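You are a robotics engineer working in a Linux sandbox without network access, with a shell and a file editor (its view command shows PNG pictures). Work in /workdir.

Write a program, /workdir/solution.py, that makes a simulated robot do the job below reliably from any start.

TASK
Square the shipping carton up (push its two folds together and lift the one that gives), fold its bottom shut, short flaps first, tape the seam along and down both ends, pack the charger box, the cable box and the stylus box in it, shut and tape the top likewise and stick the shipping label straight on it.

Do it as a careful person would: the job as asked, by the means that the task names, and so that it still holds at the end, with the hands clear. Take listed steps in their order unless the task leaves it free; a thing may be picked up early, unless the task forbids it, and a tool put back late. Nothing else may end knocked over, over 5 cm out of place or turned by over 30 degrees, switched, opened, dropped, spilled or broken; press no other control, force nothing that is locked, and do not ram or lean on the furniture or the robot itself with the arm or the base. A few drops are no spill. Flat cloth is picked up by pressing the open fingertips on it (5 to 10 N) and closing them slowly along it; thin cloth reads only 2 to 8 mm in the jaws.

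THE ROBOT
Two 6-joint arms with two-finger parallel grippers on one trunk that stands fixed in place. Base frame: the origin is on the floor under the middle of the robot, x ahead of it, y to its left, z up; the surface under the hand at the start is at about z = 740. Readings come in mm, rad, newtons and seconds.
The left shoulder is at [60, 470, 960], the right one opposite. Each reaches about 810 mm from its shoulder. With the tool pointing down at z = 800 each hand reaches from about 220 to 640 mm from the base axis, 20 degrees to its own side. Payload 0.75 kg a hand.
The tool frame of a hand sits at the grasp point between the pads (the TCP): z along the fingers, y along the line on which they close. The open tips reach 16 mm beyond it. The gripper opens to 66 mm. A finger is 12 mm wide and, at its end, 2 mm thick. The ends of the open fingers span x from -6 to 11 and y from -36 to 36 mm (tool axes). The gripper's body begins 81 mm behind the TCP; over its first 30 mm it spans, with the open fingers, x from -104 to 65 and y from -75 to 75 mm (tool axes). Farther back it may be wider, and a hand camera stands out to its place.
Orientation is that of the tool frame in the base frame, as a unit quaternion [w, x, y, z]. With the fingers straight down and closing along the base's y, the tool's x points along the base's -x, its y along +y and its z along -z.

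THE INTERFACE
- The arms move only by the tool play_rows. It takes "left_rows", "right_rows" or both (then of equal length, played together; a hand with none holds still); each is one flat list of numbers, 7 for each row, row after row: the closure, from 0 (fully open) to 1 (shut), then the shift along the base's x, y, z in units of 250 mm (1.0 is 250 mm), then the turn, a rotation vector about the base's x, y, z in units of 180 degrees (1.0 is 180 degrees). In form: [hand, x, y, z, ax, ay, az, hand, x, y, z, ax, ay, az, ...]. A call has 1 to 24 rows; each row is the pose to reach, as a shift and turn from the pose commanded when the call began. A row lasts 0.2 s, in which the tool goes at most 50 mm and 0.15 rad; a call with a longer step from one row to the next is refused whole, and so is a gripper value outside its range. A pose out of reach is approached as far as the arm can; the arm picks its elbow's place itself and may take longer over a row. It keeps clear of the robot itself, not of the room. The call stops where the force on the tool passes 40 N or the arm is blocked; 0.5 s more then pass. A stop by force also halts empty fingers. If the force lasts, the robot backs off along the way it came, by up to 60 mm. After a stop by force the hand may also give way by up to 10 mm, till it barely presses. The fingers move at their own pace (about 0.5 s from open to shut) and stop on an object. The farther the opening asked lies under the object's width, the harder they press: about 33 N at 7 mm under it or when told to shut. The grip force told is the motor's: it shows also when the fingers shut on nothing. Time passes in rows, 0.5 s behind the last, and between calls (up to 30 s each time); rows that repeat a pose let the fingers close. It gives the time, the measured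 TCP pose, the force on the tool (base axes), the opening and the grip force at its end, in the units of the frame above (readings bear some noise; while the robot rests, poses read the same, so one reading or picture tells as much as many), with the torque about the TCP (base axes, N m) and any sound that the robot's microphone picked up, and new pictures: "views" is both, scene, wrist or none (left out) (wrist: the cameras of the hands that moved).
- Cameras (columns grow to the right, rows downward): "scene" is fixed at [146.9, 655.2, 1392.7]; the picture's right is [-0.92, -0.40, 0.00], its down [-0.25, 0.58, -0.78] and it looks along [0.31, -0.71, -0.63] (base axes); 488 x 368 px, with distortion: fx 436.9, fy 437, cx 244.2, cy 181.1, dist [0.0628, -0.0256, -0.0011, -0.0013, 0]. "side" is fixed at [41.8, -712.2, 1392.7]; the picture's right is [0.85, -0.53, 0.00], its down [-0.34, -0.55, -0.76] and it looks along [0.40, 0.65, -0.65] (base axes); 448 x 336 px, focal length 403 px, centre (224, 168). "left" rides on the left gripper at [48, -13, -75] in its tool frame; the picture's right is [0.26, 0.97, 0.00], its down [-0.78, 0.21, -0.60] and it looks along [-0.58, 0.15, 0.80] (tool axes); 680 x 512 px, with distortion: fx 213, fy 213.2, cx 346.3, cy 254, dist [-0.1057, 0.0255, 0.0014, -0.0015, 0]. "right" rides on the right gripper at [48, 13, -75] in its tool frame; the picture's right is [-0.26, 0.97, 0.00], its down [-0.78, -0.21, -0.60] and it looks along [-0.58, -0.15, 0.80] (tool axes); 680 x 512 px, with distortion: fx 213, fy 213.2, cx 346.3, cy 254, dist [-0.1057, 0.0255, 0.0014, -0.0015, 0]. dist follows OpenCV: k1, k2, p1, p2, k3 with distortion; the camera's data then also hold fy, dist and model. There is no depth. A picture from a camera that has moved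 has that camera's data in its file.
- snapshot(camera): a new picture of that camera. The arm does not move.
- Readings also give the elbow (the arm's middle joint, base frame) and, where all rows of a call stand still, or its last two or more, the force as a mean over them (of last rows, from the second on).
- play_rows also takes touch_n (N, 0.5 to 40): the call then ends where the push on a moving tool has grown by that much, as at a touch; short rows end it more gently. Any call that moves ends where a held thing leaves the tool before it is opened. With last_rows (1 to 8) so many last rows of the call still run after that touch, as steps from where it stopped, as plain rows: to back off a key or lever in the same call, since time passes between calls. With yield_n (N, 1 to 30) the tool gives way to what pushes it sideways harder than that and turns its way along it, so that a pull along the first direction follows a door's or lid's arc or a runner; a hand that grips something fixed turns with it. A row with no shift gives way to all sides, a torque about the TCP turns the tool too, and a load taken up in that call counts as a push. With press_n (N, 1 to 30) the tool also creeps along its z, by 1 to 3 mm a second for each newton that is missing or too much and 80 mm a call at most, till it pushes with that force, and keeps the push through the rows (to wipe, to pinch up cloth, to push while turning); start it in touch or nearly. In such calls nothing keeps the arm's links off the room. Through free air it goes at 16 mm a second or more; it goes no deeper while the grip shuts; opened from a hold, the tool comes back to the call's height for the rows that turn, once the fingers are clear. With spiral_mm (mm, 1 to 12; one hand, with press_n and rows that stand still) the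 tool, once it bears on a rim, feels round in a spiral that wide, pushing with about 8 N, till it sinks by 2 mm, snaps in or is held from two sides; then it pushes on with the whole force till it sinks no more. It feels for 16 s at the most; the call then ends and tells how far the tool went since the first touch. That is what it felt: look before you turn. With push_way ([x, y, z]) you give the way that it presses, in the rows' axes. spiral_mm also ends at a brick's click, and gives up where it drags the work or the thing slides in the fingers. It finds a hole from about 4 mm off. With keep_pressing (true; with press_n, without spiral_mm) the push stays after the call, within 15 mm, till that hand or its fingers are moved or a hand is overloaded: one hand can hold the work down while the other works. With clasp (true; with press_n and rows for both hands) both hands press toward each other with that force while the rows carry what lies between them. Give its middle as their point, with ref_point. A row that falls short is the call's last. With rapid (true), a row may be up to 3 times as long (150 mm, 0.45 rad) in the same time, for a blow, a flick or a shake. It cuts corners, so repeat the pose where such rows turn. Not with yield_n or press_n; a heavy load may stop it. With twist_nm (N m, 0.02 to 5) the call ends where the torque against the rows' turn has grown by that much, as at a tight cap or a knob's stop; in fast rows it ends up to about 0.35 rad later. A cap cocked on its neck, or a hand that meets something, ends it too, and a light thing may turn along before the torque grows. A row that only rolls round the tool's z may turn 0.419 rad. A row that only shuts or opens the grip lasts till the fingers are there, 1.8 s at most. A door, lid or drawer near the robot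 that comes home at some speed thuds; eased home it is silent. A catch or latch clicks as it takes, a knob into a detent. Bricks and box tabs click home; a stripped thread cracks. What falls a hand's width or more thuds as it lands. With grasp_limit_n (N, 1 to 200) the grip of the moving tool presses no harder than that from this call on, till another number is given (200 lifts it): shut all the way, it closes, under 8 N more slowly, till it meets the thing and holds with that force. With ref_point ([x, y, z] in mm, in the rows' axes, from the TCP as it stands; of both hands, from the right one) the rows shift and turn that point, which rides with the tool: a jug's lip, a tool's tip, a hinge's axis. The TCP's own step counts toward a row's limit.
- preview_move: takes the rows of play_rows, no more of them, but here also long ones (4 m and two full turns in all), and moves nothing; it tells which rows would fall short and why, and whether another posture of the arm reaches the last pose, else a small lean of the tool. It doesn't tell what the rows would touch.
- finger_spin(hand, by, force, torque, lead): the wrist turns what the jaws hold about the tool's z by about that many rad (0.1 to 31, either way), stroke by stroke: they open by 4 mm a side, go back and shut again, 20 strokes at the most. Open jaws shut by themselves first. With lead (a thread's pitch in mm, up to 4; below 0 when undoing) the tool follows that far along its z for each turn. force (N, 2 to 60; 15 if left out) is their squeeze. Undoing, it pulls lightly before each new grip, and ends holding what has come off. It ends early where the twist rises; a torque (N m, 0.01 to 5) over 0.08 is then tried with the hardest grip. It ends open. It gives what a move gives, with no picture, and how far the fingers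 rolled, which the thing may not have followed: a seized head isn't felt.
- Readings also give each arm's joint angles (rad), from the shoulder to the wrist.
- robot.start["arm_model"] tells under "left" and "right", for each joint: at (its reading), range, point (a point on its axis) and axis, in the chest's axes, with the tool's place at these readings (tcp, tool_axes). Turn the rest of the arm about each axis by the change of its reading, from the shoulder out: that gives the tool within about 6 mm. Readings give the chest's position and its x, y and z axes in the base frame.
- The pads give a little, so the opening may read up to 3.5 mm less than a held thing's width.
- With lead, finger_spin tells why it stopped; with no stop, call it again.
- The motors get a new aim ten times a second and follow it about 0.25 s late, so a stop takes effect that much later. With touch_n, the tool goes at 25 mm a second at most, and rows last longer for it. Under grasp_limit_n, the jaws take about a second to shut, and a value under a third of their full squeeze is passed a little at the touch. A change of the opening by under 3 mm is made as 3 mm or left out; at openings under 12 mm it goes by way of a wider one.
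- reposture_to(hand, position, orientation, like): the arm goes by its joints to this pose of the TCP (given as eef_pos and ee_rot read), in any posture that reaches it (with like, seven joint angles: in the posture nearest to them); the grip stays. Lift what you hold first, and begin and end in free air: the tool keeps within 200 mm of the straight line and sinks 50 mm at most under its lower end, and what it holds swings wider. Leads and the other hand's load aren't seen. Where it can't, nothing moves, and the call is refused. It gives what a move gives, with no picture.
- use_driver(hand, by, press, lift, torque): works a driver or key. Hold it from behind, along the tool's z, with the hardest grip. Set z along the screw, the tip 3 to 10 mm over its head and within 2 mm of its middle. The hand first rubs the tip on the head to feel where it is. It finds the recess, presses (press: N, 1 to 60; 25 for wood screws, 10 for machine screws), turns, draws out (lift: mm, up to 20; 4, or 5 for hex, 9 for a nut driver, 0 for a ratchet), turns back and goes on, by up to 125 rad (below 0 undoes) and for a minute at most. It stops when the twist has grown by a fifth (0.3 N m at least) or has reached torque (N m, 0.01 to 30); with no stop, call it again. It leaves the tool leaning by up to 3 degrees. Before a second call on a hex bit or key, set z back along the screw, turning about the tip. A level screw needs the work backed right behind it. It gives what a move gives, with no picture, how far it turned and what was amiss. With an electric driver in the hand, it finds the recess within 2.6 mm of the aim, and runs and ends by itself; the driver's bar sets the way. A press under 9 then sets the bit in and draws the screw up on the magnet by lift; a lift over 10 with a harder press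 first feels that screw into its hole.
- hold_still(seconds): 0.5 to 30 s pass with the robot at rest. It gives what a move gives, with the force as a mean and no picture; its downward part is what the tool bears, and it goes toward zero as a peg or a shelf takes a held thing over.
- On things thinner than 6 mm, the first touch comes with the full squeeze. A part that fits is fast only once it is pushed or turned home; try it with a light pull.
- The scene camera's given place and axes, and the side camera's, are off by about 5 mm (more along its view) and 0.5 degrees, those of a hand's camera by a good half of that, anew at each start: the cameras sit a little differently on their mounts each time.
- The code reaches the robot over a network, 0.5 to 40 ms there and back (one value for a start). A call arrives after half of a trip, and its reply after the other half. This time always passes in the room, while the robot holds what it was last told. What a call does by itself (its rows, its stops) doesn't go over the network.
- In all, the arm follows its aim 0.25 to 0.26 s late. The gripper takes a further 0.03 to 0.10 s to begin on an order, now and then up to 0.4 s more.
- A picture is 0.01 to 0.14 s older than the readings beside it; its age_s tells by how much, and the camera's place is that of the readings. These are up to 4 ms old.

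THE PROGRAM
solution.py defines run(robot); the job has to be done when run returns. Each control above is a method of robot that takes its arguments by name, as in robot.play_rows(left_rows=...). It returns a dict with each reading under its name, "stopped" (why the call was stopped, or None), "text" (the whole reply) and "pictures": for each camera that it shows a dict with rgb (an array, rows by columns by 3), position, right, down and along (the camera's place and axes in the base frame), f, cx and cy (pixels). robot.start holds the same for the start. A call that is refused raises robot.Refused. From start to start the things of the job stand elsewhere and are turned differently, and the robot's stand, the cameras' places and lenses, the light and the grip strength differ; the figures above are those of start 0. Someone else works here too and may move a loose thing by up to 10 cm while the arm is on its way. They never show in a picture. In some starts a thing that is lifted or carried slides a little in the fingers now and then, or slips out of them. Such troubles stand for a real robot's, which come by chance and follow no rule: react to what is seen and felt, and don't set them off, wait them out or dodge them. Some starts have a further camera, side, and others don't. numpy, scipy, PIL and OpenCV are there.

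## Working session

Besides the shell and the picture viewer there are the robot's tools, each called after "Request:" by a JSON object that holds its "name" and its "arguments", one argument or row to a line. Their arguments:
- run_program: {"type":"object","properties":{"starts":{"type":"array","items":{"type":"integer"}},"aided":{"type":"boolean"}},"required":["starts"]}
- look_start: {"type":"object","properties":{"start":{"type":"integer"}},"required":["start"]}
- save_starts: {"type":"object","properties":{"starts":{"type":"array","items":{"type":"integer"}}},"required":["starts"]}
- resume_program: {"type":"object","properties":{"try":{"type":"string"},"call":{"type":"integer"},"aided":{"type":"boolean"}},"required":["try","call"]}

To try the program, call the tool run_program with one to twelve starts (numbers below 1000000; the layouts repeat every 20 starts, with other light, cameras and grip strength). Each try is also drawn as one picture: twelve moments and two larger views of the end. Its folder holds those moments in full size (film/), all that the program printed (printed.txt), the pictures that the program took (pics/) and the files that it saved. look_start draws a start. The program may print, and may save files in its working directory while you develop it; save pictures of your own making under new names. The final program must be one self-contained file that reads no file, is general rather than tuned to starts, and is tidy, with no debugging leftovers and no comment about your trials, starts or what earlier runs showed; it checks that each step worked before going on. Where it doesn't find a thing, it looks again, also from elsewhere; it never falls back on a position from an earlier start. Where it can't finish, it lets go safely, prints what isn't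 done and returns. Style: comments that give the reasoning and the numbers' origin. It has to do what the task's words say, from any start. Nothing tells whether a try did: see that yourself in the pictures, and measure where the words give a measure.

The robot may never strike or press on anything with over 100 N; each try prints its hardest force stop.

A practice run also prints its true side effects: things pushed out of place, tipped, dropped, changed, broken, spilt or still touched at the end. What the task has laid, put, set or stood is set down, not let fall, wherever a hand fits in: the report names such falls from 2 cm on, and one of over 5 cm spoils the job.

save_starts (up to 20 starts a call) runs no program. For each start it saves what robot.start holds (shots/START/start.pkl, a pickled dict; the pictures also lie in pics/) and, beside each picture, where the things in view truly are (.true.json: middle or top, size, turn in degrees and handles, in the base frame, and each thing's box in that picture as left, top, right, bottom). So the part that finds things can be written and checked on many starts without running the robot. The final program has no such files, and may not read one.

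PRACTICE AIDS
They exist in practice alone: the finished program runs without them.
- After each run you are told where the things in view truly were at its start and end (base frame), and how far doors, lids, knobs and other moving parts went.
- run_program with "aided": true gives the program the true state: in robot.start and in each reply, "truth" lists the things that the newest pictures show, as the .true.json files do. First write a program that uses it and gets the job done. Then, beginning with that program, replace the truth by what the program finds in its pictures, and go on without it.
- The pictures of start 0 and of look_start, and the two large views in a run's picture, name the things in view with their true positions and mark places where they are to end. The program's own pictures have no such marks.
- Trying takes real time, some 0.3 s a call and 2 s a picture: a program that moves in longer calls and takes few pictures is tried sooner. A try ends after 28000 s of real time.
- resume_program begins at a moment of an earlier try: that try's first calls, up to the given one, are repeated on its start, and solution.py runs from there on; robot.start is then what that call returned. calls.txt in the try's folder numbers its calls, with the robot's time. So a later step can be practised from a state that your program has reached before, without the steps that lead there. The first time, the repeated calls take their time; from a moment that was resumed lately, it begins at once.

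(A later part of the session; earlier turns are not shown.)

```bash
cd /workdir && cat src/80_tape.py src/85_label.py src/90_run.py
```

```text
# ----------------------------------------------------------------- the taping
# The gun's frame, as it lies: origin in the middle of its outline, x toward the roller, z up.

ROLLER, HANDLE = vec(142, -50, 0), vec(-73, -17.5, 0)
GUN_BALLS = np.array([(38, 10, 0, 60), (143, -47, -12, 14), (143, -47, 12, 14), (100, -20, 0, 30),
                      (-140, -17, 0, 20), (-110, -17, 0, 20), (-80, -17, 0, 20)], float)
TOP, END = RIM[FAR] + BOARD / 2, LONG / 2 + BOARD
# The gun can turn about the line between the fingertips. The arm reaches the whole track with the gun
# upright and the fingers leaning 40 to 60 degrees from it.
LEAN = 50
OVERLAP = 20        # mm beyond the seam's middle at which a strip begins


def raised(gun, elevation, lean, roll=0, grip=HANDLE):
    """The tool at the handle of a gun that is raised about its roller's end."""
    return gun @ tipped(at(turn(EY, elevation, (150, 0, -29)), grip), 0, 90 - lean, roll, CONTACT)


def lean_of(hold):
    return np.degrees(np.arctan2(hold[0, 0], hold[2, 0]))


def leaning(lean):
    """The gun in the tool's frame."""
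    return inv(raised(np.eye(4), 90, lean)) @ turn(EY, 90, (150, 0, -29))


def set_hold(job, hold):
    job.hold = hold
    job.rig.arms["right"].load = np.c_[at(hold, GUN_BALLS[:, :3]), GUN_BALLS[:, 3]]


def lifting_runs(gun):
    """Down to the handle and up about the roller's end, so that a gun that slips falls back to its place.
    One that lies on its back is taken with the hand turned round, which comes to the same hold once it hangs."""
    roll = 180 * (gun[2, 2] < 0)
    gun = gun @ turn(EX, roll, HANDLE)
    return [[moved(raised(gun, elevation, lean * elevation, roll), z * EZ)
             for elevation, z in ((0, 90), (0, 28), (0, 0), (20, 0), (40, 0), (60, 0), (60, 100))] for lean in (0.4, 0.1)]


def take_gun(job):
    """Grip the handle from above and lift it; the gun turns in the fingers till it hangs."""
    rig = job.rig
    rig.grip({"right": 50}, grasp_limit_n=FIRM)
    if "gun" not in rig.things:
        seek(job, "tape gun", lambda views: spot_gun(job, views, table_top(job)))
    for _ in range(5):
        planned, runs = job.gun, lifting_runs(job.gun)
        k = rig.approach("right", runs, ("gun", "table"), -5)
        if planned[2, 2] < 0:
            break
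        sight_gun(job)
        if gap(planned, job.gun)[0] < 25:
            # The second look comes at the last moment, with the fingertips just over the handle.
            rig.move({"right": lifting_runs(job.gun)[k][1]})
            rig.settle("right")
            sight_gun(job)
        if gap(planned, job.gun)[0] < 25:
            break
        # Someone else has moved it, so that is its place now.
        job.gun_place = job.gun
    else:
        raise Failed("the tape gun does not lie still")
    run = lifting_runs(job.gun)[k]
    rig.move({"right": run[2]}, 60)
    rig.settle("right")
    rig.grip({"right": 0})
    del rig.things["gun"]
    set_hold(job, leaning(0))
    rig.move({"right": run[3:]})
    hang(job)


def hang(job):
    """Tilt the hand and ease the grip by stages, so that the gun sinks toward plumb without swinging through.
    At 10 N it stops some 10 degrees short; at 7 N it would slide."""
    rig, wanted = job.rig, LEAN - 8 * job.carton.turned
    tilt = wanted + 7
    for _ in range(6):
        tool = tipped((job.site[0, 3] - 10, -520, TABLE + 310), 0, 90 - tilt, 0, CONTACT)
        rig.travel("right", rig.arms["right"].solve(tool, False))
        for limit in (22, 15, 10.5, FIRM):
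            rig.grip({"right": 0}, rest=2, grasp_limit_n=limit)
        set_hold(job, leaning(tilt - 10))
        sight_hold(job)
        lack = wanted - lean_of(job.hold)
        if abs(lack) < 10:
            return
        tilt = np.clip(tilt + 0.7 * lack, 20, 80)
    raise Failed("the tape gun does not hang right")


def return_gun(job):
    rig = job.rig
    grip = HANDLE + EX * (at(inv(job.hold), CONTACT) - HANDLE)
    run = [raised(job.gun_place, *step, 0, grip) for step in ((70, 60), (60, 54), (45, 42), (30, 28), (15, 12), (5, 3), (0, 0))]
    run.insert(0, moved(run[0], 50 * EZ))
    rig.move({"right": [tipped((job.site[0, 3] + 10, -500, TABLE + 330), 0, 90 - LEAN, 0, CONTACT), run[0]]})
    rig.settle("right")
    rig.move({"right": run[1:]}, 70)
    rig.grip({"right": 50})
    rig.arms["right"].load = NO_LOAD
    job.put_gun(job.gun_place)
    rig.move({"right": moved(run[-1], 90 * EZ)})
    sight_gun(job)


def track(job, y, z, tilt):
    """The tool pose that has the roller's axle over the seam at y, z above the top; the tape trails to the left.
    At tilt 0 the gun is upright; more leans its handle to the right."""
    return (job.carton.frame @ shift(0, y, TOP + z) @ turn(EX, tilt) @ pose(rot=np.column_stack([-EZ, EY, EX]))
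            @ pose(-ROLLER) @ inv(job.hold))


def roller_at(job):
    return at(inv(job.carton.frame) @ job.rig.arms["right"].tool @ job.hold, ROLLER) - TOP * EZ


def heard(job, sound):
    return sound in (job.rig.reply.get("heard") or "")


def roll(job, steps, speed=45):
    """Go through (y, z, tilt) steps; True if tape was heard coming off the roll."""
    job.rig.move({"right": [track(job, *step) for step in steps]}, speed)
    watch_gun(job, steps[-1])
    return heard(job, "rip")


def steer(job, y, z, tilt):
    """Bring the roller, free of the carton, to a place: the gun has play in the fingers and the tape pulls.
    Gives what has to be added to the command."""
    extra = np.zeros(3)
    for _ in range(4):
        job.rig.move({"right": moved(track(job, y, z, tilt), job.carton.frame[:3, :3] @ extra)}, 80)
        sight_hold(job)
        watch_gun(job, ('steer', y, z, tilt))
        lack = vec(0, y, z) - roller_at(job)
        if np.abs(lack).max() < 4:
            break
        extra += job.carton.frame[:3, :3].T @ (job.rig.arms["right"].goal[:3, 3] - job.rig.arms["right"].tool[:3, 3]) - extra
    return extra


def hold_flaps(job):
    """The left hand's open fingertips press both long flaps shut, near the left end."""
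    rig = job.rig
    runs = [[job.carton.frame @ tipped((0, 80, TOP + z), -90, dip, roll_) for z in (75, 0)]
            for dip in (40, 45) for roll_ in (0, 180)]
    rig.grip({"left": 66})
    shut = runs[rig.approach("left", runs, ("carton", "flaps"))][1]
    # The wrist is soft: 22 mm of overlap make about 10 N.
    rig.move({"left": moved(shut, -22 * EZ)}, 60)
    job.carton.flaps[UPPER_FLAPS, [NEAR, FAR]] = 90
    job.set_carton(job.carton)


def along_top(job, start, tilt):
    """The tape's drag keeps the roller some 30 mm behind the hand, so the last stretch goes by sight."""
    roll(job, np.linspace((start, -4, tilt), (-END + 4, -4, 10), 4)[1:])
    sight_hold(job)
    roll(job, [(-END - 2, -4, 10)])


def down_right_end(job):
    roll(job, [(-END - 10, 18, 15), *np.linspace((-END - 24, 14, 25), (-END - 26, 4, 78), 7)], 80)
    _, dy, dz = steer(job, -END - 21, -4, 78)
    roll(job, [(-END + 2 + dy, -4 + dz, 78)])
    roll(job, [(-END + 2 + dy, -50 + dz, 78)])
    # The tape parts when the gun is tipped and drawn away.
    for away in (130, 170, 210):
        roll(job, [(-END - away, -45, 40)], 70)
        if heard(job, "snap"):
            break
    roll(job, [(-END - 110, 60, 20)], 100)


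def lay_strip(job):
    """One strip from beyond the middle to the right end and down it, while the left hand holds flaps and carton."""
    park(job.rig, "left")
    take_gun(job)
    sight_carton(job, ["left"])
    hold_flaps(job)
    roll(job, [(-END - 60, 90, 25), (OVERLAP, 45, 36)], 120)
    steer(job, OVERLAP, 30, 36)
    roll(job, [(OVERLAP, -4, 36)])
    along_top(job, OVERLAP, 36)
    down_right_end(job)
    job.carton.taped, job.carton.flaps[UPPER_FLAPS] = True, 90
    let_go(job)
    return_gun(job)


def spinning_runs(way, side, hand):
    """Runs in which a shut fingertip pushes a wall, off its middle, while the carton turns through these frames.
    The left hand can't follow its corner to the far side, so its tip slides to the wall's middle on the way."""
    lever, steps = np.sign(yaw_of(inv(way[0]) @ way[-1])) * (SPAN[side] / 2 - 16), []
    for frame, out, up in [(way[0], 14, 50), (way[0], 14, 0), *((f, 0, 0) for f in way), (way[-1], 14, 0), (way[-1], 14, 50)]:
        wall = Carton(frame).wall(side)
        # Along the robot's x the hands stand steeper, to keep clear of its platform and of the leaflet.
        across = np.clip(wrap(yaw_of(wall) + 90 * SIDE[hand]) / 90, 0, 1)
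        heading, dip = (-85 + 43 * across, 42 + 13 * across) if hand == "left" else (90 + 50 * across, 60 + 26 * across)
        y = 15 + (lever - 15) * across if hand == "left" and lever < 0 else lever
        steps.append((at(wall, (BOARD / 2 + 2 + out, y, RIM[side] - 14 + up)), heading, dip))
    return [[tipped(*step, roll_, (2, 0, 14)) for step in steps] for roll_ in (0, 90, -90, 180)]


def spin_by(job, angle):
    """Turn the shut carton with a fingertip of each hand, on opposite walls. The tips slide, so they can shift it only
    square to these walls; but that direction turns with it, and so its middle is steered back to the site as well."""
    rig, carton = job.rig, job.carton
    facing = [yaw_of(carton.wall(side)) % 360 for side in range(4)]
    side = np.argmin(np.abs(np.subtract(facing, 165 if angle < 0 else 100)))
    # The left hand's wall may come to face left, but not away from the robot.
    angle = max(angle, 95 - facing[side]) if angle < 0 else angle
    yaws = np.linspace(0, angle, 10)
    normals = np.array([(carton.wall(side) @ turn(EZ, yaw))[:3, 0] for yaw in yaws]) * np.sqrt(abs(angle) / 90)
    gain = np.linalg.solve(normals.T @ normals + np.eye(3), (job.site - carton.frame)[:3, 3] * (1, 1, 0))
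    shifts = np.cumsum(normals * (normals @ gain)[:, None], 0)
    way = [moved(carton.frame @ turn(EZ, yaw), d - shifts[0]) for yaw, d in zip(yaws, shifts)]
    rig.grip({"left": 0, "right": 0})
    runs = {hand: spinning_runs(way, (side + 2 * k) % 4, hand) for k, hand in enumerate(HANDS)}
    runs = {hand: options[rig.approach(hand, options, ("carton", "flaps", "arm"))] for hand, options in runs.items()}
    rig.move({hand: run[1] for hand, run in runs.items()})
    rig.settle(*HANDS)
    job.expect(carton.moved_to(way[-1]))
    rig.move({hand: run[2:-2] for hand, run in runs.items()}, 60); cs(job.carton,'spun',job.carton.turned)
    rig.move({hand: run[-2:] for hand, run in runs.items()})


def tape(job):
    """The arm can press the roller only on the right end wall. So two strips are laid, which overlap in the middle,
    and the carton is turned round between them. This goes on till the pictures show no gap."""
    for _ in range(12):
        gaps = tape_gaps(job, sight_carton(job)); print('   gaps', gaps)
        carton = job.carton
        if len(gaps) and gaps.min() > 0 and abs(yaw_of(inv(job.site) @ carton.frame)) < 30:
            carton.frame, carton.flaps, gaps = carton.frame @ turn(EZ, 180), np.roll(carton.flaps, 2, 1), -gaps
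        # The hands reach round it clockwise only, and a few degrees back.
        lack = wrap(yaw_of(inv(carton.frame) @ job.site) + 150) - 150
        if carton.taped and abs(lack) > 7:
            spin_by(job, lack)
        elif len(gaps):
            lay_strip(job)
        elif "gun" not in job.rig.things or np.any(np.array(gap(job.gun, job.gun_place)) > (30, 0.3)):
            take_gun(job)
            return_gun(job)
        else:
            return
    raise Failed("the tape has gaps")


# ------------------------------------------------------------------ the label
# Its frame: origin in its middle, x along its length from the end that overhangs the feeder.

LABEL = (114.0, 76.0)
PINCH = 15 - LABEL[0] / 2


LABEL_PLACE = -34           # on the near flap, as the leaflet shows it, and 5 mm inside the carton's edge


def label_runs(job, heading, dip, roll_):
    """The left hand's ways: in at the overhanging end and off the feeder; and down on the near flap. Hanging, the
    label's far end is 75 mm ahead of the fingers and 60 mm below; lying, it is 99 mm ahead."""
    hand = tipped((0, 0, 0), heading, dip, roll_, (2, 0, 14))
    back = unit(hand[:3, 2] * (1, 1, 0))
    taking = [job.label @ pose(p) @ hand for p in (PINCH * EX - 35 * back, PINCH * EX, (PINCH - 25, 0, 35), (PINCH - 25, 0, 130))]
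    laying = [job.carton.frame @ shift(LABEL_PLACE, y, TOP + z) @ turn(EZ, -90) @ turn(EY, steeper + 20 - dip) @ hand
              for y, z, steeper in ((20, 100, 0), (20, 75, 0), (22, 55, 0), (30, 40, 0), (38, 25, 2), (42, 14, 6))]
    return taking, laying + [moved(laying[-1], job.carton.frame[:3, :3] @ d) for d in ((0, 58, 0), (0, 78, 56))]


def label_way(job):
    """The pinch (heading, dip, roll) that suits both ends, and the joint angles at which each of them begins.
    The flatter the fingers, the less they bend the label; near the robot's platform they have to be steep."""
    best = (-np.inf, None)
    for way in itertools.product((0, -15, 15, -30), (20, 30, 42, 54), (90, -90)):
        rated = [job.rig.rate("left", run, ("label", "carton", "flaps"), enough=6) for run in label_runs(job, *way)]
        if min(room for _, _, room in rated) > 0:
            (merit, take, _), (merit_, lay, _) = rated
            best = max(best, (merit + merit_ - 0.5 * way[1] - 0.1 * abs(way[0]) - np.abs(take - lay).sum(), (way, take, lay)),
                       key=lambda b: b[0])
    if best[1] is None:
        raise Failed("the left hand does not get at the label")
    return best[1]


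def stick_label(job):
    """Pinch the overhanging end, draw the label off, and lay it along the near flap, the drooping end first."""
    rig, left = job.rig, job.rig.arms["left"]
    park(rig, "right")
    sight_label(job)
    rig.grip({"left": 20}, grasp_limit_n=FIRM)
    way, take, lay = label_way(job); print('   label way', way)
    rig.travel("left", take)
    rig.settle("left")
    sight_label(job, False)
    taking, laying = label_runs(job, *way)
    rig.move({"left": taking[:2]}, 40)
    rig.settle("left")
    rig.grip({"left": 0})
    rig.move({"left": taking[2:]}, 60)
    del rig.things["label"]
    left.load = np.c_[at(inv(taking[1]) @ job.label, [(PINCH + 45, 0, -30)]), 55]
    rig.travel("left", lay)
    left.load = NO_LOAD
    sight_held_label(job)
    rig.move({"left": laying[1]}, 40)
    rig.settle("left")
    for k in range(2, 6):
        rig.move({"left": laying[k]}, 40); watch_label(job, k)
    # The glue holds on to the lower finger, so the right hand pins the label while that is drawn out.
    presses = [[job.carton.frame @ tipped((LABEL_PLACE, y, TOP + z), 90, dip, roll_) for y in (-35, -45, -15, 15, 45) for z in (30, 0, 30)]
               for dip in (60, 70) for roll_ in (0, 180)]
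    rig.grip({"right": 44})
    press = presses[rig.approach("right", [press[:3] for press in presses], ("carton", "flaps"))]
    press = [moved(tool, -8 * EZ * (k % 3 == 1)) for k, tool in enumerate(press)]
    rig.move({"right": press[1]}, 50); watch_label(job, 'pinned')
    rig.grip({"left": 8})
    rig.move({"left": laying[6:]}, 30); watch_label(job, 'off')
    park(rig, "left")
    rig.move({"right": press[2:]}, 60); watch_label(job, 'pressed')
    sight_carton(job)


# -------------------------------------------------------------- the whole job

BOXES = {"stylus box": (160, 32, 22), "cable box": (96, 45, 24), "charger box": (80, 52, 36)}   # in packing order


class Box:
    def __init__(self, name):
        self.name, self.size, self.frame, self.packed = name, BOXES[name], None, False

    def balls(self):
        length, width, _ = self.size
        return np.c_[at(self.frame, np.outer(np.linspace(width - length, length - width, 5) / 2, EX)), np.full(5, width / 2)]


class Job:
    """What is known of the things on the table; it keeps the arms' obstacles in step."""

    def __init__(self, rig):
        self.rig = rig
        self.boxes = {name: Box(name) for name in BOXES}
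        self.carton = None          # till the flat carton is opened
        self.doubts = []            # how else the carton may stand, till it is seen again

    def put(self, box, frame):
        box.frame = frame
        self.rig.things[box.name] = [block(frame, box.size)]

    def put_inside(self, box):
        box.packed = True
        self.rig.things.pop(box.name, None)

    def put_gun(self, frame):
        self.gun = frame
        roll_ = [block(frame @ shift(38, 10, 0) @ turn(EZ, yaw), (106, 44, 58)) for yaw in (0, 45, 90, 135)]
        self.rig.things["gun"] = roll_ + [block(frame, (130, 45, 58), (90, -37, 0)), block(frame, (200, 24, 34), (-53, -17.5, 0))]

    def put_label(self, frame):
        self.label = frame
        # Its glue takes hold of anything that brushes it, so it gets a margin, and nothing may pass under its free end.
        self.rig.things["label"] = [block(frame, (LABEL[0] + 14, LABEL[1] + 14, 82), (0, 0, -34))]
        self.rig.things["feeder"] = [block(frame, (118, 120, 75), (26, 0, -37.5))]

    def put_leaflet(self, frame):
        self.rig.things["leaflet"] = [block(frame @ shift(0, s * 48, 133) @ turn(EX, s * 20), (420, 4, 282)) for s in (-1, 1)]

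    def lay_flat(self, frame):
        self.flat = frame
        self.rig.things.update({"carton": [block(frame, (254, 370, 24))], "flaps": [], "worked flaps": []})

    def set_carton(self, carton, worked=()):
        self.carton = carton
        blocks = carton.blocks()
        self.rig.things["carton"] = blocks[:4] + blocks[8:]
        self.rig.things["flaps"] = [blocks[4 + k] for k in range(4) if k not in worked]
        self.rig.things["worked flaps"] = [blocks[4 + k] for k in worked]

    def expect(self, carton):
        self.doubts.append(self.carton)
        self.set_carton(carton)


def lying_room(job, flat):
    """The least gap that the flat carton has here. Its near flaps may overhang the table, but not its walls."""
    corners = at(flat, [(x, y, 10) for x in (-117, 0, 117) for y in (-175, -60, 60, 175)])
    return min(clearance(np.c_[corners, np.full(12, 10)], job.rig.blocks(("carton", "table", *BOXES))),
               corners[:, 0].min() - job.front + 55)


def squaring_room(job, flat):
    """The least gap that the hands and the carton have while it is squared here and stood up at the site."""
    rig, skip = job.rig, ("carton", "table", "arm", *BOXES)
    swing = at(flat, [(x, y, z) for x in (-117, 117) for y in (-35, 100, 185, 280) for z in (60, 110, 150)])
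    room = min(lying_room(job, flat), clearance(np.c_[swing, np.full(len(swing), 10)], rig.blocks(skip)))
    for hand, runs, opening in (("left", pin_runs, 0), ("right", scoop_runs, 66),
                                ("right", lambda f: lift_runs(lying(f).frame, job.site, -8), 24)):
        room = min(room, rig.best(hand, runs(flat), skip, opening)[2]) if room > 0 else room
    return room


def plan(job):
    """Choose the site, where the carton stands for all later work, and the place where it is squared: the nearest
    one that has room even if the carton misses it by 6 mm and 2 degrees. The carton has to lie about straight,
    since a stretched arm is too soft."""
    job.site = flat_pose(max(385, job.front + 110), -212, 10)
    if abs(yaw_of(job.flat)) < 13 and (room := squaring_room(job, job.flat)) > 2:
        return room, job.flat
    places = [flat_pose(x, y, yaw) for x in range(300, 460, 10) for y in range(-390, -150, 20)
              for yaw in (-10, 0, 10, np.clip(yaw_of(job.flat), -10, 10))]
    best = (-8, None)
    for place in sorted(places, key=lambda f: np.dot(gap(f, job.flat), (1, 150))):
        room = np.inf
        for miss in ((-6, 0, 2), (6, 0, -2), (6, 0, 2), (-6, 0, -2)):
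            room = min(room, squaring_room(job, place @ flat_pose(*miss, 0))) if room > best[0] else room
        best = max(best, (room, place), key=lambda b: b[0])
        if best[0] > 2:
            break
    if best[1] is None:
        raise Failed("no room to square the carton")
    return best


def make_room(job):
    room, place = plan(job)
    print('site', job.site[:2, 3], 'flat', job.flat[:2, 3], yaw_of(job.flat), 'place', place[:2, 3], yaw_of(place), room)
    clear_away(job, zones(place, job.site) + zones(job.flat, job.site)[:1])
    for attempt in range(10):
        sight_flat(job); print('   flat', job.flat[:2, 3], round(yaw_of(job.flat), 1))
        if squaring_room(job, job.flat) > np.clip(room, -1, 2) - 1 and (abs(yaw_of(job.flat)) < 14 or attempt > 4):
            return clear_away(job, zones(job.flat, job.site))
        if not (gap(job.flat, place)[1] > 0.04 and swivel(job, place)):
            drag(job, place)
    raise Failed("the flat carton did not come to its place")


def square(job):
    """The carton's walls spring back, so they have to rest at 70 degrees at least."""
    for press in (0, 2, 3, 3):
        angle = 90 + job.carton.skew if job.carton else 0
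        if angle > 70:
            return
        if job.carton:
            flat = job.carton.frame @ inv(lying(np.eye(4), angle).frame)
            job.flat = flat_pose(*flat[:2, 3], yaw_of(flat))
        if angle < 12:
            job.carton = None
            job.lay_flat(job.flat)
            make_room(job)
        open_up(job, angle if job.carton else 2, press)
        sight_carton(job)
    raise Failed("the carton does not stay open")


def back_off(job):
    """After a mishap the gun goes back to its place, and the hands let go and draw back the way they point."""
    rig = job.rig
    for hand, arm in reversed(rig.arms.items()):
        with contextlib.suppress(Failed, rig.robot.Refused):
            if len(arm.load) == len(GUN_BALLS) and arm.width > 12:
                rig.line({hand: moved(arm.goal, vec(0, -40, max(TABLE + 420 - arm.goal[2, 3], 0)))})
                return_gun(job)
        with contextlib.suppress(Failed, rig.robot.Refused):
            arm.load = NO_LOAD
            rig.grip({hand: min(arm.width + 14, 66)}, grasp_limit_n=FIRM)
            if arm.goal[2, 3] < TABLE + 280:
                rig.line({hand: arm.goal @ shift(0, 0, -55)})
                rig.line({hand: moved(arm.goal, 50 * EZ)})
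    for doubt in job.doubts:
        rig.things["carton"] += doubt.blocks()
    for hand in HANDS:
        with contextlib.suppress(Failed, rig.robot.Refused):
            park(rig, hand)


def finish(job):
    for hand in HANDS:
        park(job.rig, hand)


STEPS = [("finding the things", survey), ("squaring the carton", square), ("standing it up", stand_up),
         ("folding the bottom shut", fold_shut), ("taping the bottom", tape), ("turning it over", turn_over),
         ("opening the top", splay), ("packing", pack), ("folding the top shut", fold_shut), ("taping the top", tape),
         ("labelling", stick_label), ("clearing the hands", finish)]


def work_at(job, name, step):
    """Each step goes on from what the cameras show, so after a mishap it is simply begun again."""
    for attempt in range(4):
        try:
            if attempt and job.carton:
                sight_carton(job)
            step(job)
            return True
        except (Failed, job.rig.robot.Refused) as trouble:
            print("Trouble with %s: %s." % (name, trouble))
            back_off(job)
    return False


def run(robot):
    job = Job(Rig(robot))
    for k, step in enumerate(STEPS):
        if not work_at(job, *step):
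            print("Not done: " + ", ".join(name for name, _ in STEPS[k:-1]) + ".")
            return
    print("The carton is packed, taped and labelled.")
```

```bash
cd /workdir && cat exp/h.py exp/go.py exp/chk.py; cat go ot; grep -n "def fit_edges" -A45 src/*.py
```

```text
import pickle,sys,json,time
np.set_printoptions(precision=1,suppress=True,linewidth=200)
class Rec:
    def __init__(s,robot): s.robot=robot; s.start=robot.start; s.log=[]; s.n=0; s.truth={}; s.upd(robot.start); s.Refused=robot.Refused
    def upd(s,r):
        for t in r.get('truth') or []:
            o=s.truth.get(t['name'])
            if o and RIG and t['name'] in('shipping carton','red tape gun','shipping label','label feeder','leaflet',*BOXES) and np.linalg.norm(np.subtract(t['centre'],o['centre']))>15 and abs(t['centre'][2]-o['centre'][2])<3 and 'right_eef_pos' in r and min(r['left_opening'],r['right_opening'])>-1 and min(np.linalg.norm(np.subtract(r[h+'_eef_pos'],t['centre'])) for h in HANDS)>(0 if t['name']!='shipping carton' else 0) and t['foot_top_z'][0]<745+75*('label' in t['name']): print('  #%d SLID'%s.n,t['name'],o['centre'],o['yaw'],'->',t['centre'],t['yaw'],'since',o['n'])
            s.truth[t['name']]=dict(t,n=s.n)
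    def __getattr__(s,k):
        def f(**a):
            r=getattr(s.robot,k)(**a); s.n+=1; s.upd(r); d=dict(r); d.pop('pictures',None); d['n']=s.n; d['call']=k
            if RIG: d['err']={h:RIG[0].arms[h].error.copy() for h in HANDS}
            s.log.append(d)
            if r.get('stopped'): print('  #%d STOP'%s.n,r['stopped'])
            for l in r['text'].split('\n'):
                if ('reach' in l or not l.startswith(('t:','heard','left','right','chest','truth','stopped','stops so far'))) and l.strip() and k!='snapshot': print('  #%d'%s.n,l[:200])
            return r
        return f
RIG=[]
def DOWN(*p): return aim(p,-EZ,EY)
def st(tag=''):
    g=RIG[0]; T=g.robot.truth; o='#%d %s'%(g.robot.n,tag)
    for h in HANDS:
        a=g.arms[h]; e=offset(a.goal,a.tool); o+=f" {h[0]}{a.tool[:3,3].round().astype(int)} e{e[:3].round().astype(int)} F{a.force.round().astype(int)} w{a.width:.0f}"
    c=T.get('shipping carton'); P='shipping carton '
    w=lambda n: '%d'%T[P+n]['now']+('' if T[P+n]['n']==g.robot.n else '?') if P+n in T else '-'
    if c: o+=f" C {np.array(c['centre']).astype(int)} y{c['yaw']:.0f} t{c['tilt']}{'' if c['n']==g.robot.n else '?'} wall {w('left wall')},{w('right wall')}"+''.join(' '+e[0]+':'+','.join(w(s+' '+e+' flap') for s in('left','right','front','back')) for e in('bottom','top'))
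    print(o)
def snap(*cams):
    for c in cams or ('scene',): RIG[0].robot.snapshot(camera=c)
def save(**k):
    g=RIG[0]; pickle.dump(dict(k,arms={h:dict(vars(g.arms[h])) for h in HANDS},things=g.things,fixed=g.fixed,n=g.robot.n+BASE[0],truth=g.robot.truth),open('state_%d.pkl'%(g.robot.n+BASE[0]),'wb')); print('saved at',g.robot.n+BASE[0])
BASE=[0]
def run(robot):
    R=Rec(robot); R.start=dict(R.start,pictures=R.start.get('pictures') or {}); g=Rig(R); RIG.append(g); so=sys.stdout; sys.stdout=open('out.txt','w'); S={}
    if STATE:
        S=pickle.loads(STATE); g.things=S['things']; g.fixed=S.get('fixed',g.fixed); BASE[0]=S['n']
        for k,t in S['truth'].items(): R.truth.setdefault(k,dict(t,n=-1))
        for h in HANDS:
            vars(g.arms[h]).update(S['arms'][h])
            if 'trim' in S['arms'][h]: del g.arms[h].trim; g.arms[h].sent=g.arms[h].command(g.arms[h].q)
    try: main(g,S)
    except Exception:
        import traceback; traceback.print_exc(file=sys.stdout); print('EXC',file=so)
    finally: sys.stdout.close(); sys.stdout=so; pickle.dump(R.log,open('log.pkl','wb'))
def tpose(name):
    t=RIG[0].robot.truth[name]; return flat_pose(t['centre'][0],t['centre'][1],t['yaw'],t['centre'][2])
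def direction(heading,dip): return (turn(EZ,heading)@turn(EY,dip))[:3,0]
def sr(tag=''):
    g=RIG[0]; a=g.arms['right']; e=offset(a.goal,a.tool); print(f"#{g.robot.n} {tag} r{a.tool[:3,3].round().astype(int)} e{e[:3].round().astype(int)} {np.degrees(e[3:]).round()} F{a.force.round().astype(int)} w{a.width:.1f}")
def flat_now():
    return tpose('shipping carton')@turn(EZ,90)@shift(0,-75,-2)
NAMES={NEAR:'front',FAR:'back',LEFT:'left',RIGHT:'right'}
def true_carton(guess,flipped=False,back=1):
    "fit the carton to the truth of the newest reply"
    R=RIG[0].robot; T={k[16:]:t for k,t in R.truth.items() if k.startswith('shipping carton') and t['n']>R.n-back}
    names={NEAR:'back',FAR:'front',LEFT:'left',RIGHT:'right'} if flipped else NAMES; ends=('top','bottom') if flipped else('bottom','top')
    c=Carton(guess.frame,guess.skew); c.flaps=guess.flaps.copy(); pts=[]
    for k,n in names.items():
        w='' if n=='front' else n+' wall'
        if w in T:
            pts.append((k,None,T[w]['centre']))
            if w: c.skew=(90-T[w]['now'] if n=='back' else T[w]['now']-90)*(-1 if flipped else 1)
        for e in(0,1):
            f='%s %s flap'%(n,ends[e])
            if f in T: c.flaps[e,k]=T[f]['now']; pts.append((k,e,T[f]['centre']))
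    def res(d):
        c.frame=nudged(guess.frame,d)
        return np.concatenate([(c.wall(k) if e is None else c.flap(k,e)@shift(0,0,38))[:3,3]-p for k,e,p in pts]+[d[3:]*3])
    fit=optimize.least_squares(res,np.zeros(6)); r=res(fit.x); c.misfit=np.abs(r).max()
    return c
def cs(c,tag='',flipped=False,back=1):
    g=RIG[0]; c=true_carton(c,flipped,back); o='#%d %s'%(g.robot.n,tag)
    for h in HANDS:
        a=g.arms[h]; e=offset(a.goal,a.tool); o+=f" {h[0]} e{e[:3].round().astype(int)} F{a.force.round().astype(int)}"
    print(o,'C',c.frame[:3,3].round().astype(int),np.degrees(rotvec(c.frame)).round().astype(int),'skew %.0f'%c.skew,c.flaps.round().astype(int).tolist(),'mf%.0f'%c.misfit); return c
def true_gun():
    t=RIG[0].robot.truth['red tape gun']; c=np.array(t['centre'],float); h=np.array(t['handles'][0],float); d=unit(c-h)
    z=unit(np.cross(d,RIG[0].arms['right'].tool[:3,1])); x=turn(z,-10.6)[:3,:3]@d; R=np.column_stack([x,np.cross(z,x),z])
    return pose((c+h-R@(-93.5,-17.5,0))/2,R)
def ts(c,tag='',flipped=False):
    g=RIG[0]; heard=g.reply.get('heard'); c=true_carton(c,flipped); G=inv(c.frame)@true_gun(); a=g.arms['right']; e=offset(a.goal,a.tool)
    print('#%d'%g.robot.n,tag,'roller',(at(G,(142,-50,0))-(0,0,52.25)).round(),'phi %.0f lean %.0f'%(np.degrees(np.arctan2(G[1,0],-G[2,0])),np.degrees(np.arcsin(G[0,0]))),'play %.0f'%np.degrees(np.arcsin((inv(a.tool)@true_gun())[1,0])),'e',e[:3].round(),'C',c.frame[:2,3].round(),round(yaw_of(c.frame)),heard or '')
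    return c
def state_of(job):
    import copy; g=job.rig
    return copy.deepcopy(dict(job={a:b for a,b in vars(job).items() if a not in('rig','boxes','carton','doubts')},boxes={n:vars(b) for n,b in job.boxes.items()},carton=vars(job.carton) if job.carton else None,things=g.things,fixed=g.fixed,doubts=[vars(c) for c in job.doubts]))
def checkpoint(job,k): save(step=k,**state_of(job))
def restore(g,S):
    job=Job(g)
    if S:
        vars(job).update(S['job'])
        for n,b in S['boxes'].items(): vars(job.boxes[n]).update(b)
        if S['carton']: job.carton=Carton(None); vars(job.carton).update(S['carton'])
    return job
_back_off=back_off
def back_off(job):
    import traceback; e=sys.exc_info(); print('#%d TROUBLE'%job.rig.robot.n,repr(e[1]),' '.join('%s:%d'%(f.name,f.lineno) for f in traceback.extract_tb(e[2]))); st(); snap(); _back_off(job)
def main(g,S):
    job=restore(g,S)
    if S: snap()
    for k in range(S.get('step',0),LAST):
        t=time.process_time(); print('==',k,STEPS[k][0]); ok=work_at(job,*STEPS[k]); print('   cpu %.0f t %.0f'%(time.process_time()-t,g.reply['t']),end=' ')
        if not ok: print('GAVE UP at',STEPS[k][0]); print('GAVE UP at',STEPS[k][0],file=sys.__stdout__); break
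        checkpoint(job,k+1)
    snap()

# ---- harness: real perception, errors against the truth are logged only
SEEN=[]; _look=look
def look(rig,name):
    v=_look(rig,name); SEEN.append(v); return v
def record(job_,kind,views,**k):
    g=job_.rig; V=[]
    for v in views:
        d={a:b for a,b in vars(v).items() if a not in('rgb','log','free','tones','likeness','grain','coarse','depth')}; d['png']=cv2.imencode('.png',v.rgb.astype(np.uint8))[1]; d['fpng']=cv2.imencode('.png',v.free)[1]; V.append(d)
    with open('data.pkl','ab') as f: pickle.dump(dict(k,kind=kind,n=g.robot.n,views=V,truth=g.robot.truth),f)
def _err(F,G,per=360): d=inv(G)@F; return 'err %.0f %.0f %.1f'%(d[0,3],d[1,3],wrap(yaw_of(d),per))
def _report(job,name,a):
    T=job.rig.robot.truth
    if not T: return ''
    if name=='survey': return 'front %.0f left %.0f '%(job.front,job.left_edge)+' | '.join([_err(job.flat,flat_now()),_err(job.gun,tpose('red tape gun')@shift(0,2,0)),_err(job.label,tpose('shipping label')@turn(EZ,90))]+[_err(b.frame,tpose(b.name),180) for b in job.boxes.values()])
    if name in('sight_box','find_box'): return _err(a[-1].frame,tpose(a[-1].name),180)+' '+str(a[-1].size)
    if name=='sight_flat': return _err(job.flat,flat_now())
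    if name=='sight_gun': return _err(job.gun,tpose('red tape gun')@shift(0,2,0))
    if name=='sight_label': return _err(job.label,tpose('shipping label')@turn(EZ,90))
    if name=='sight_hold':
        G=true_gun(); F=job.rig.arms['right'].tool@job.hold; return 'lean %.1f (%.1f) handle %s roller err %s'%(lean_of(job.hold),lean_of(inv(job.rig.arms['right'].tool)@G),at(job.hold,HANDLE).round(),(at(inv(G)@F,ROLLER)-ROLLER).round())
    if name=='sight_carton':
        c=job.carton; t=true_carton(c,job.carton.turned,4); return '%s y%.0f err %s skew %.0f (%.0f) %s (%s)'%(c.frame[:3,3].round(),yaw_of(c.frame),(offset(t.frame,c.frame)*(1,1,1,57,57,57)).round().astype(int),c.skew,t.skew,c.flaps[0].round().astype(int),t.flaps[0].round().astype(int))
    return ''
def _wrap(name):
    f=globals()[name]
    def g(job,*a):
        SEEN.clear(); S=state_of(job)
        try: r=f(job,*a)
        finally:
            if RECORD or sys.exc_info()[0]: record(job,name,SEEN,args=[getattr(x,'name',x) for x in a],arms={h:dict(vars(job.rig.arms[h])) for h in HANDS},**S)
        try: print('#%d'%job.rig.robot.n,name,_report(job,name,a))
        except Exception as e: print('#%d'%job.rig.robot.n,name,'no report',repr(e))
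        return r
    globals()[name]=g
RECORD=True
for _n in('survey','sight_box','find_box','sight_flat','sight_gun','sight_label','sight_hold','sight_carton','sight_held_label'): _wrap(_n)
STEPS[0]=(STEPS[0][0],survey)
def watch_gun(job,tag):
    if job.rig.robot.truth: ts(job.carton,str(tuple(x if isinstance(x,str) else int(x) for x in tag)),job.carton.turned)
def watch_label(job,tag):
    g=job.rig
    if not g.robot.truth: return
    t=g.robot.truth['shipping label']; a=g.arms['left']; c=true_carton(job.carton,True)
    print('#%d'%g.robot.n,tag,'e',offset(a.goal,a.tool)[:3].round(),'label',(at(inv(c.frame),t['centre'])-(0,0,TOP)).round(),'yaw',t['yaw']-round(yaw_of(c.frame)),'tilt',t['tilt'],np.array(t['foot_top_z'])-845,c.frame[:2,3].round())
#!/bin/bash
# go LAST [state.pkl] : build the pipeline (steps < LAST) with the logging harness (real perception)
cd /workdir
{ cat src/*.py exp/h.py exp/go.py exp/chk.py $MORE; echo "LAST=$1"; python3 -c "
import sys
print('STATE=',repr(open(sys.argv[1],'rb').read()) if len(sys.argv)>1 else None)" $2; } > solution.py
python3 -m py_compile solution.py && rm -rf __pycache__
#!/bin/bash
# ot RUN... : troubles only
cd /workdir; for D in "$@"; do echo "#### $D"; grep -h "^==\|TROUBLE\|STOP\|gaps\|EXC\|Error" $D/out.txt | grep -v "held thing left the tool; \?$" | sed 's/work_at:[0-9]* //; s/ g:[0-9]*//g; s/  */ /g' | awk '/^==/{s=$2; next} /gaps/{n=NF-1; if($0~/\[\]/)n=0; printf "[%s gaps %s..%s n%d] ",s,$2 ($2=="["?$3:""),$NF,n; next} {print s": "substr($0,1,170)}'; echo; done
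src/50_see.py:50:def fit_edges(views, images, outline, start, spread, reaches, signed=True, noise=0.7):
src/50_see.py-51-    """Fit a model's numbers to the edges in the views. outline(numbers, view) gives points and tangents, and spread
src/50_see.py-52-    how far off each number may be. Gives the numbers, and the share of the visible edges that they explain."""
src/50_see.py-53-    numbers = start = np.asarray(start, float)
src/50_see.py-54-    steps = np.diag(np.asarray(spread, float))
src/50_see.py-55-    for reach in reaches:
src/50_see.py-56-        slopes_, misfits, scales, count = [np.zeros((0, len(start)))], [np.zeros(0)], [np.zeros(0)], 0
src/50_see.py-57-        for view, image in zip(views, images):
src/50_see.py-58-            points, tangents, shown = outline(numbers, view)
src/50_see.py-59-            if not shown.any():
src/50_see.py-60-                continue
src/50_see.py-61-            points, tangents = points[shown], tangents[shown]
src/50_see.py-62-            # Reach and misfit are in mm at the thing, since the cameras' own errors are.
src/50_see.py-63-            size = np.median(np.linalg.norm(points - view.camera[:3, 3], axis=1)) / view.focal[0]
src/50_see.py-64-            pixels, normals, good, seen = view.edges(image, points, tangents, max(reach / size, 2), signed=signed)
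src/50_see.py-65-            here, weight = view.project(points), size / (noise + 0.5 * size)
src/50_see.py-66-            there = np.array([view.project(outline(numbers + 0.01 * step, view)[0][shown]) for step in steps])
src/50_see.py-67-            slopes_.append(weight * ((there - here) * normals).sum(2).T[good] / 0.01)
src/50_see.py-68-            misfits.append(weight * ((pixels - here) * normals).sum(1)[good])
src/50_see.py-69-            scales.append(np.full(good.sum(), max(0.4 * reach * weight / size, 1)))
src/50_see.py-70-            count += seen.sum()
src/50_see.py-71-        slope, misfit, prior = np.vstack(slopes_), np.concatenate(misfits), (start - numbers) / spread
src/50_see.py-72-        d = np.zeros(len(start))
src/50_see.py-73-        for _ in range(8):
src/50_see.py-74-            weighted = slope.T / (1 + ((misfit - slope @ d) / np.concatenate(scales)) ** 2)
src/50_see.py-75-            d = np.linalg.solve(weighted @ slope + 4 * np.eye(len(d)), weighted @ misfit + 4 * prior)
src/50_see.py-76-        numbers = numbers + d * spread
src/50_see.py-77-    return numbers, (np.abs(misfit - slope @ d) < 1.5).sum() / (count + 5)
src/50_see.py-78-
src/50_see.py-79-
src/50_see.py-80-def fit_lying(views, tone, frame, edges, reaches=(8, 5, 3)):
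src/50_see.py-81-    """Fit the place and turn of a thing on the table. edges(eye) gives its outline as seen from there, in its frame."""
src/50_see.py-82-    outlines = {view: edge_points(edges(at(inv(frame), view.camera[:3, 3])), 8) for view in views}
src/50_see.py-83-
src/50_see.py-84-    def placed(d):
src/50_see.py-85-        return frame @ flat_pose(*d, 0)
src/50_see.py-86-
src/50_see.py-87-    def outline(d, view):
src/50_see.py-88-        points, tangents = outlines[view]
src/50_see.py-89-        return at(placed(d), points), tangents @ placed(d)[:3, :3].T, np.ones(len(points), bool)
src/50_see.py-90-
src/50_see.py-91-    d, share = fit_edges(views, [view.tones @ np.float32(tone) for view in views], outline, (0, 0, 0), (8, 8, 6), reaches)
src/50_see.py-92-    return placed(d), share
src/50_see.py-93-
src/50_see.py-94-
src/50_see.py-95-def loop(corners):
```

```bash
cd /workdir && for s in 25 31; do grep -h "sight_carton\|^==\|gaps" runs/091_start$s/out.txt | cut -c1-130 | tail -32; echo; done; ls runs/091_start*/state_* | tr '\n' ' '; df -h /workdir | tail -1
```

```text
#1733 sight_carton [ 388. -235.  792.] y7 err [ -1  -6   0   0   0 178] skew 2 (2) [90 90 90 90] ([90 91 90 92])
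   gaps [-155 -135 -125   65   75   85   95  105  115  125  135  145]
#1810 sight_carton [ 387. -235.  792.] y7 err [ -2  -6   0   0   0 178] skew 2 (2) [90 90 90 90] ([90 91 90 92])
#1859 sight_carton [ 388. -235.  792.] y7 err [ -1  -6   0   0   0 178] skew 2 (2) [90 90 90 90] ([90 91 90 92])
   gaps [-125   65   75   85   95  105  115  125  135  145]
#1893 sight_carton [ 388. -234.  792.] y7 err [ -1  -5   0   0   0 178] skew 2 (2) [90 90 90 90] ([90 91 90 92])
#1942 sight_carton [ 388. -235.  792.] y7 err [ -1  -6   0   0   0 178] skew 2 (2) [90 90 90 90] ([90 91 90 92])
   gaps [-125   65   75   85   95  105  115  125  135  145]
#1968 sight_carton [ 388. -235.  792.] y7 err [ -1  -5   0   0   0 178] skew 2 (2) [90 90 90 90] ([90 91 90 92])
#2018 sight_carton [ 388. -235.  792.] y7 err [ -1  -6   0   0   0 178] skew 2 (2) [90 90 90 90] ([90 91 90 92])
   gaps [-125   65   75   85   95  105  115  125  135  145]
#2046 sight_carton [ 388. -235.  792.] y7 err [ -1  -5   0   0   0 178] skew 2 (2) [90 90 90 90] ([90 91 90 92])
#2100 sight_carton [ 388. -236.  792.] y7 err [ -2  -6   0   0   0 178] skew 2 (2) [90 90 90 90] ([90 91 90 92])
   gaps [-145 -135 -125   65   75   85   95  105  115  125  135  145]
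#2130 sight_carton [ 388. -236.  792.] y7 err [ -1  -6   0   0   0 178] skew 2 (2) [90 90 90 90] ([90 91 90 92])
#2176 sight_carton [ 389. -236.  792.] y7 err [ -1  -6   0   0   0 178] skew 2 (2) [90 90 90 90] ([90 91 90 92])
   gaps [-135 -125   65   75   85   95  105  115  125  135  145]
#2203 sight_carton [ 388. -236.  792.] y7 err [ -2  -5   0   0   0 178] skew 2 (2) [90 90 90 90] ([90 91 90 92])
#2251 sight_carton [ 388. -236.  792.] y7 err [ -2  -6   0   0   0 178] skew 2 (2) [90 90 90 90] ([90 91 90 92])
   gaps [ 65  75  85  95 105 115 125 135 145]
#2272 sight_carton [ 376. -220.  792.] y93 err [-1 -7  0  0  0 -1] skew 2 (2) [90 90 90 90] ([90 91 90 91])
   gaps [-165 -155 -145 -135 -125 -115 -105  -95  -85  -75  -65  135  145  155  165]
#2297 sight_carton [ 381. -218.  792.] y7 err [-1 -7  0  0  0 -1] skew 2 (2) [90 90 90 90] ([90 91 90 91])
   gaps [-135 -125 -105  -95  -85  -75  -65]
#2329 sight_carton [ 381. -216.  792.] y7 err [-1 -5  0  0  0 -1] skew 2 (2) [90 90 90 90] ([90 91 90 91])
#2381 sight_carton [ 404. -215.  792.] y7 err [22 -3  0  0  0 -1] skew 2 (2) [90 90 90 90] ([90 91 90 91])
   gaps []
== 10 labelling
#2432 TROUBLE Failed('the carton is not found') work_at:2448 stick_label:2275 g:2599 sight_carton:1331
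#2450 TROUBLE Failed('the carton is not found') work_at:2447 g:2599 sight_carton:1331
#2467 TROUBLE Failed('the carton is not found') work_at:2447 g:2599 sight_carton:1331
#2484 TROUBLE Failed('the carton is not found') work_at:2447 g:2599 sight_carton:1331

== 3 folding the bottom shut
#244 sight_carton [ 385. -213.  866.] y9 err [-9  3  0  0  0  0] skew 1 (-1) [ 1 -2  0  4] ([0 0 0 0])
#266 sight_carton [ 383. -210.  866.] y9 err [-9  4  0  0  0  0] skew 0 (-1) [ 0 57  0 40] ([ 0 53  0 58])
#283 sight_carton [ 383. -216.  866.] y11 err [-8  6  0  0  0  0] skew -1 (-2) [ 1 55  1 95] ([ 0 53  0 95])
#304 sight_carton [ 382. -209.  866.] y10 err [-8  4  0  0  0  0] skew -2 (-2) [ 1 94  1 93] ([ 0 92  0 95])
#329 sight_carton [ 376. -213.  866.] y4 err [-8  4  0  0  0  0] skew -1 (-1) [53 93 52 92] ([51 92 51 95])
== 4 taping the bottom
#335 sight_carton [ 376. -212.  866.] y4 err [-8  4  0  0  0  0] skew -1 (-1) [53 93 52 92] ([51 92 51 95])
   gaps [-165 -155 -145 -135 -125 -115 -105  -95  -85  -75  -65  -55  -45  -35  -25  -15   -5    5   15   25   35   45   55   65  
#359 sight_carton [ 376. -217.  866.] y5 err [-8  0  0  0  0  0] skew -1 (-1) [50 91 53 97] ([51 92 51 95])
#410 sight_carton [ 375. -213.  866.] y4 err [-9  4  0  0  0  0] skew -0 (-2) [90 90 90 90] ([90 92 90 95])
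   gaps [-165 -155 -145 -135 -125   35   45   55   65   75   85   95  105  115  125  135  145  155  165]
#442 sight_carton [ 375. -211.  866.] y4 err [-9  6  0  0  0  0] skew -1 (-2) [90 90 90 90] ([90 92 90 95])
#492 sight_carton [ 377. -210.  866.] y5 err [-9  4  0  0  0 -1] skew -1 (-2) [90 90 90 90] ([90 92 90 95])
   gaps [ 55  65  75  85  95 105 115 125 135 145 155 165]
#519 sight_carton [ 370. -213.  866.] y96 err [ -8   2   0   0   0 179] skew -3 (-2) [90 90 90 90] ([90 92 90 95])
   gaps [-165 -155 -145 -135 -125 -115 -105  -95  -85  -75  -65  -55  -45]
#547 sight_carton [ 361. -214.  866.] y15 err [ -8   3   0   0   0 178] skew 1 (-2) [90 90 90 90] ([90 91 90 95])
   gaps [-165 -155 -145 -135 -125 -115 -105  -95  -85  -75  -65]
#581 TROUBLE Failed('the carton is not found') work_at:2448 tape:2195 lay_strip:2133 g:2599 sight_carton:1331
#610 sight_carton [ 360. -212.  866.] y16 err [ -9   5   0   0   0 179] skew -1 (-2) [90 90 90 90] ([90 91 90 95])
#622 sight_carton [ 360. -212.  866.] y16 err [ -9   5   0   0   0 179] skew -1 (-2) [90 90 90 90] ([90 91 90 95])
   gaps [-165 -155 -145 -135 -125  -95  -85  -75  -65]
#652 TROUBLE Failed('the carton is not found') work_at:2448 tape:2195 lay_strip:2133 g:2599 sight_carton:1331
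#679 sight_carton [ 360. -212.  866.] y16 err [ -9   5   0   0   0 179] skew -1 (-2) [90 90 90 90] ([90 91 90 95])
#691 sight_carton [ 360. -212.  866.] y16 err [ -9   5   0   0   0 179] skew -1 (-2) [90 90 90 90] ([90 91 90 95])
   gaps [-165 -155 -145 -135 -125 -105  -95  -85  -75  -65  155]
#721 TROUBLE Failed('the carton is not found') work_at:2448 tape:2195 lay_strip:2133 g:2599 sight_carton:1331
#765 sight_carton [ 360. -212.  866.] y16 err [ -9   5   0   0   0 179] skew -1 (-2) [90 90 90 90] ([90 91 90 95])
#777 sight_carton [ 361. -211.  866.] y15 err [ -8   6   0   0   0 179] skew -1 (-2) [90 90 90 90] ([90 91 90 95])
   gaps [-165 -155 -145 -135 -125 -115 -105  -95  -85  -75  -65]
#801 TROUBLE Failed('the carton is not found') work_at:2448 tape:2195 lay_strip:2133 g:2599 sight_carton:1331

runs/091_start25/state_194.pkl runs/091_start25/state_211.pkl runs/091_start25/state_2381.pkl runs/091_start25/state_304.pkl runs/091_start25/state_550.pkl runs/091_start25/state_613.pkl runs/091_start25/state_649.pkl runs/091_start25/state_70.pkl runs/091_start25/state_790.pkl runs/091_start25/state_865.pkl runs/091_start27/state_178.pkl runs/091_start27/state_199.pkl runs/091_start27/state_293.pkl runs/091_start27/state_570.pkl runs/091_start27/state_63.pkl runs/091_start27/state_632.pkl runs/091_start27/state_648.pkl runs/091_start27/state_814.pkl runs/091_start27/state_894.pkl runs/091_start28/state_145.pkl runs/091_start28/state_164.pkl runs/091_start28/state_254.pkl runs/091_start28/state_424.pkl runs/091_start28/state_473.pkl runs/091_start28/state_487.pkl runs/091_start28/state_72.pkl runs/091_start31/state_199.pkl runs/091_start31/state_217.pkl runs/091_start31/state_329.pkl runs/091_start31/state_95.pkl runs/091_start33/state_159.pkl runs/091_start33/state_176.pkl runs/091_start33/state_271.pkl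 runs/091_start33/state_457.pkl runs/091_start33/state_507.pkl runs/091_start33/state_522.pkl runs/091_start33/state_680.pkl runs/091_start33/state_69.pkl runs/091_start33/state_756.pkl runs/091_start33/state_964.pkl /dev/vda        252G  7.7G   74G  10% /
```

```bash
cd /workdir && python3 sv.py 091_start25 2381 091_start25 2432 091_start31 581 091_start31 410
```

```text
(no output)
```

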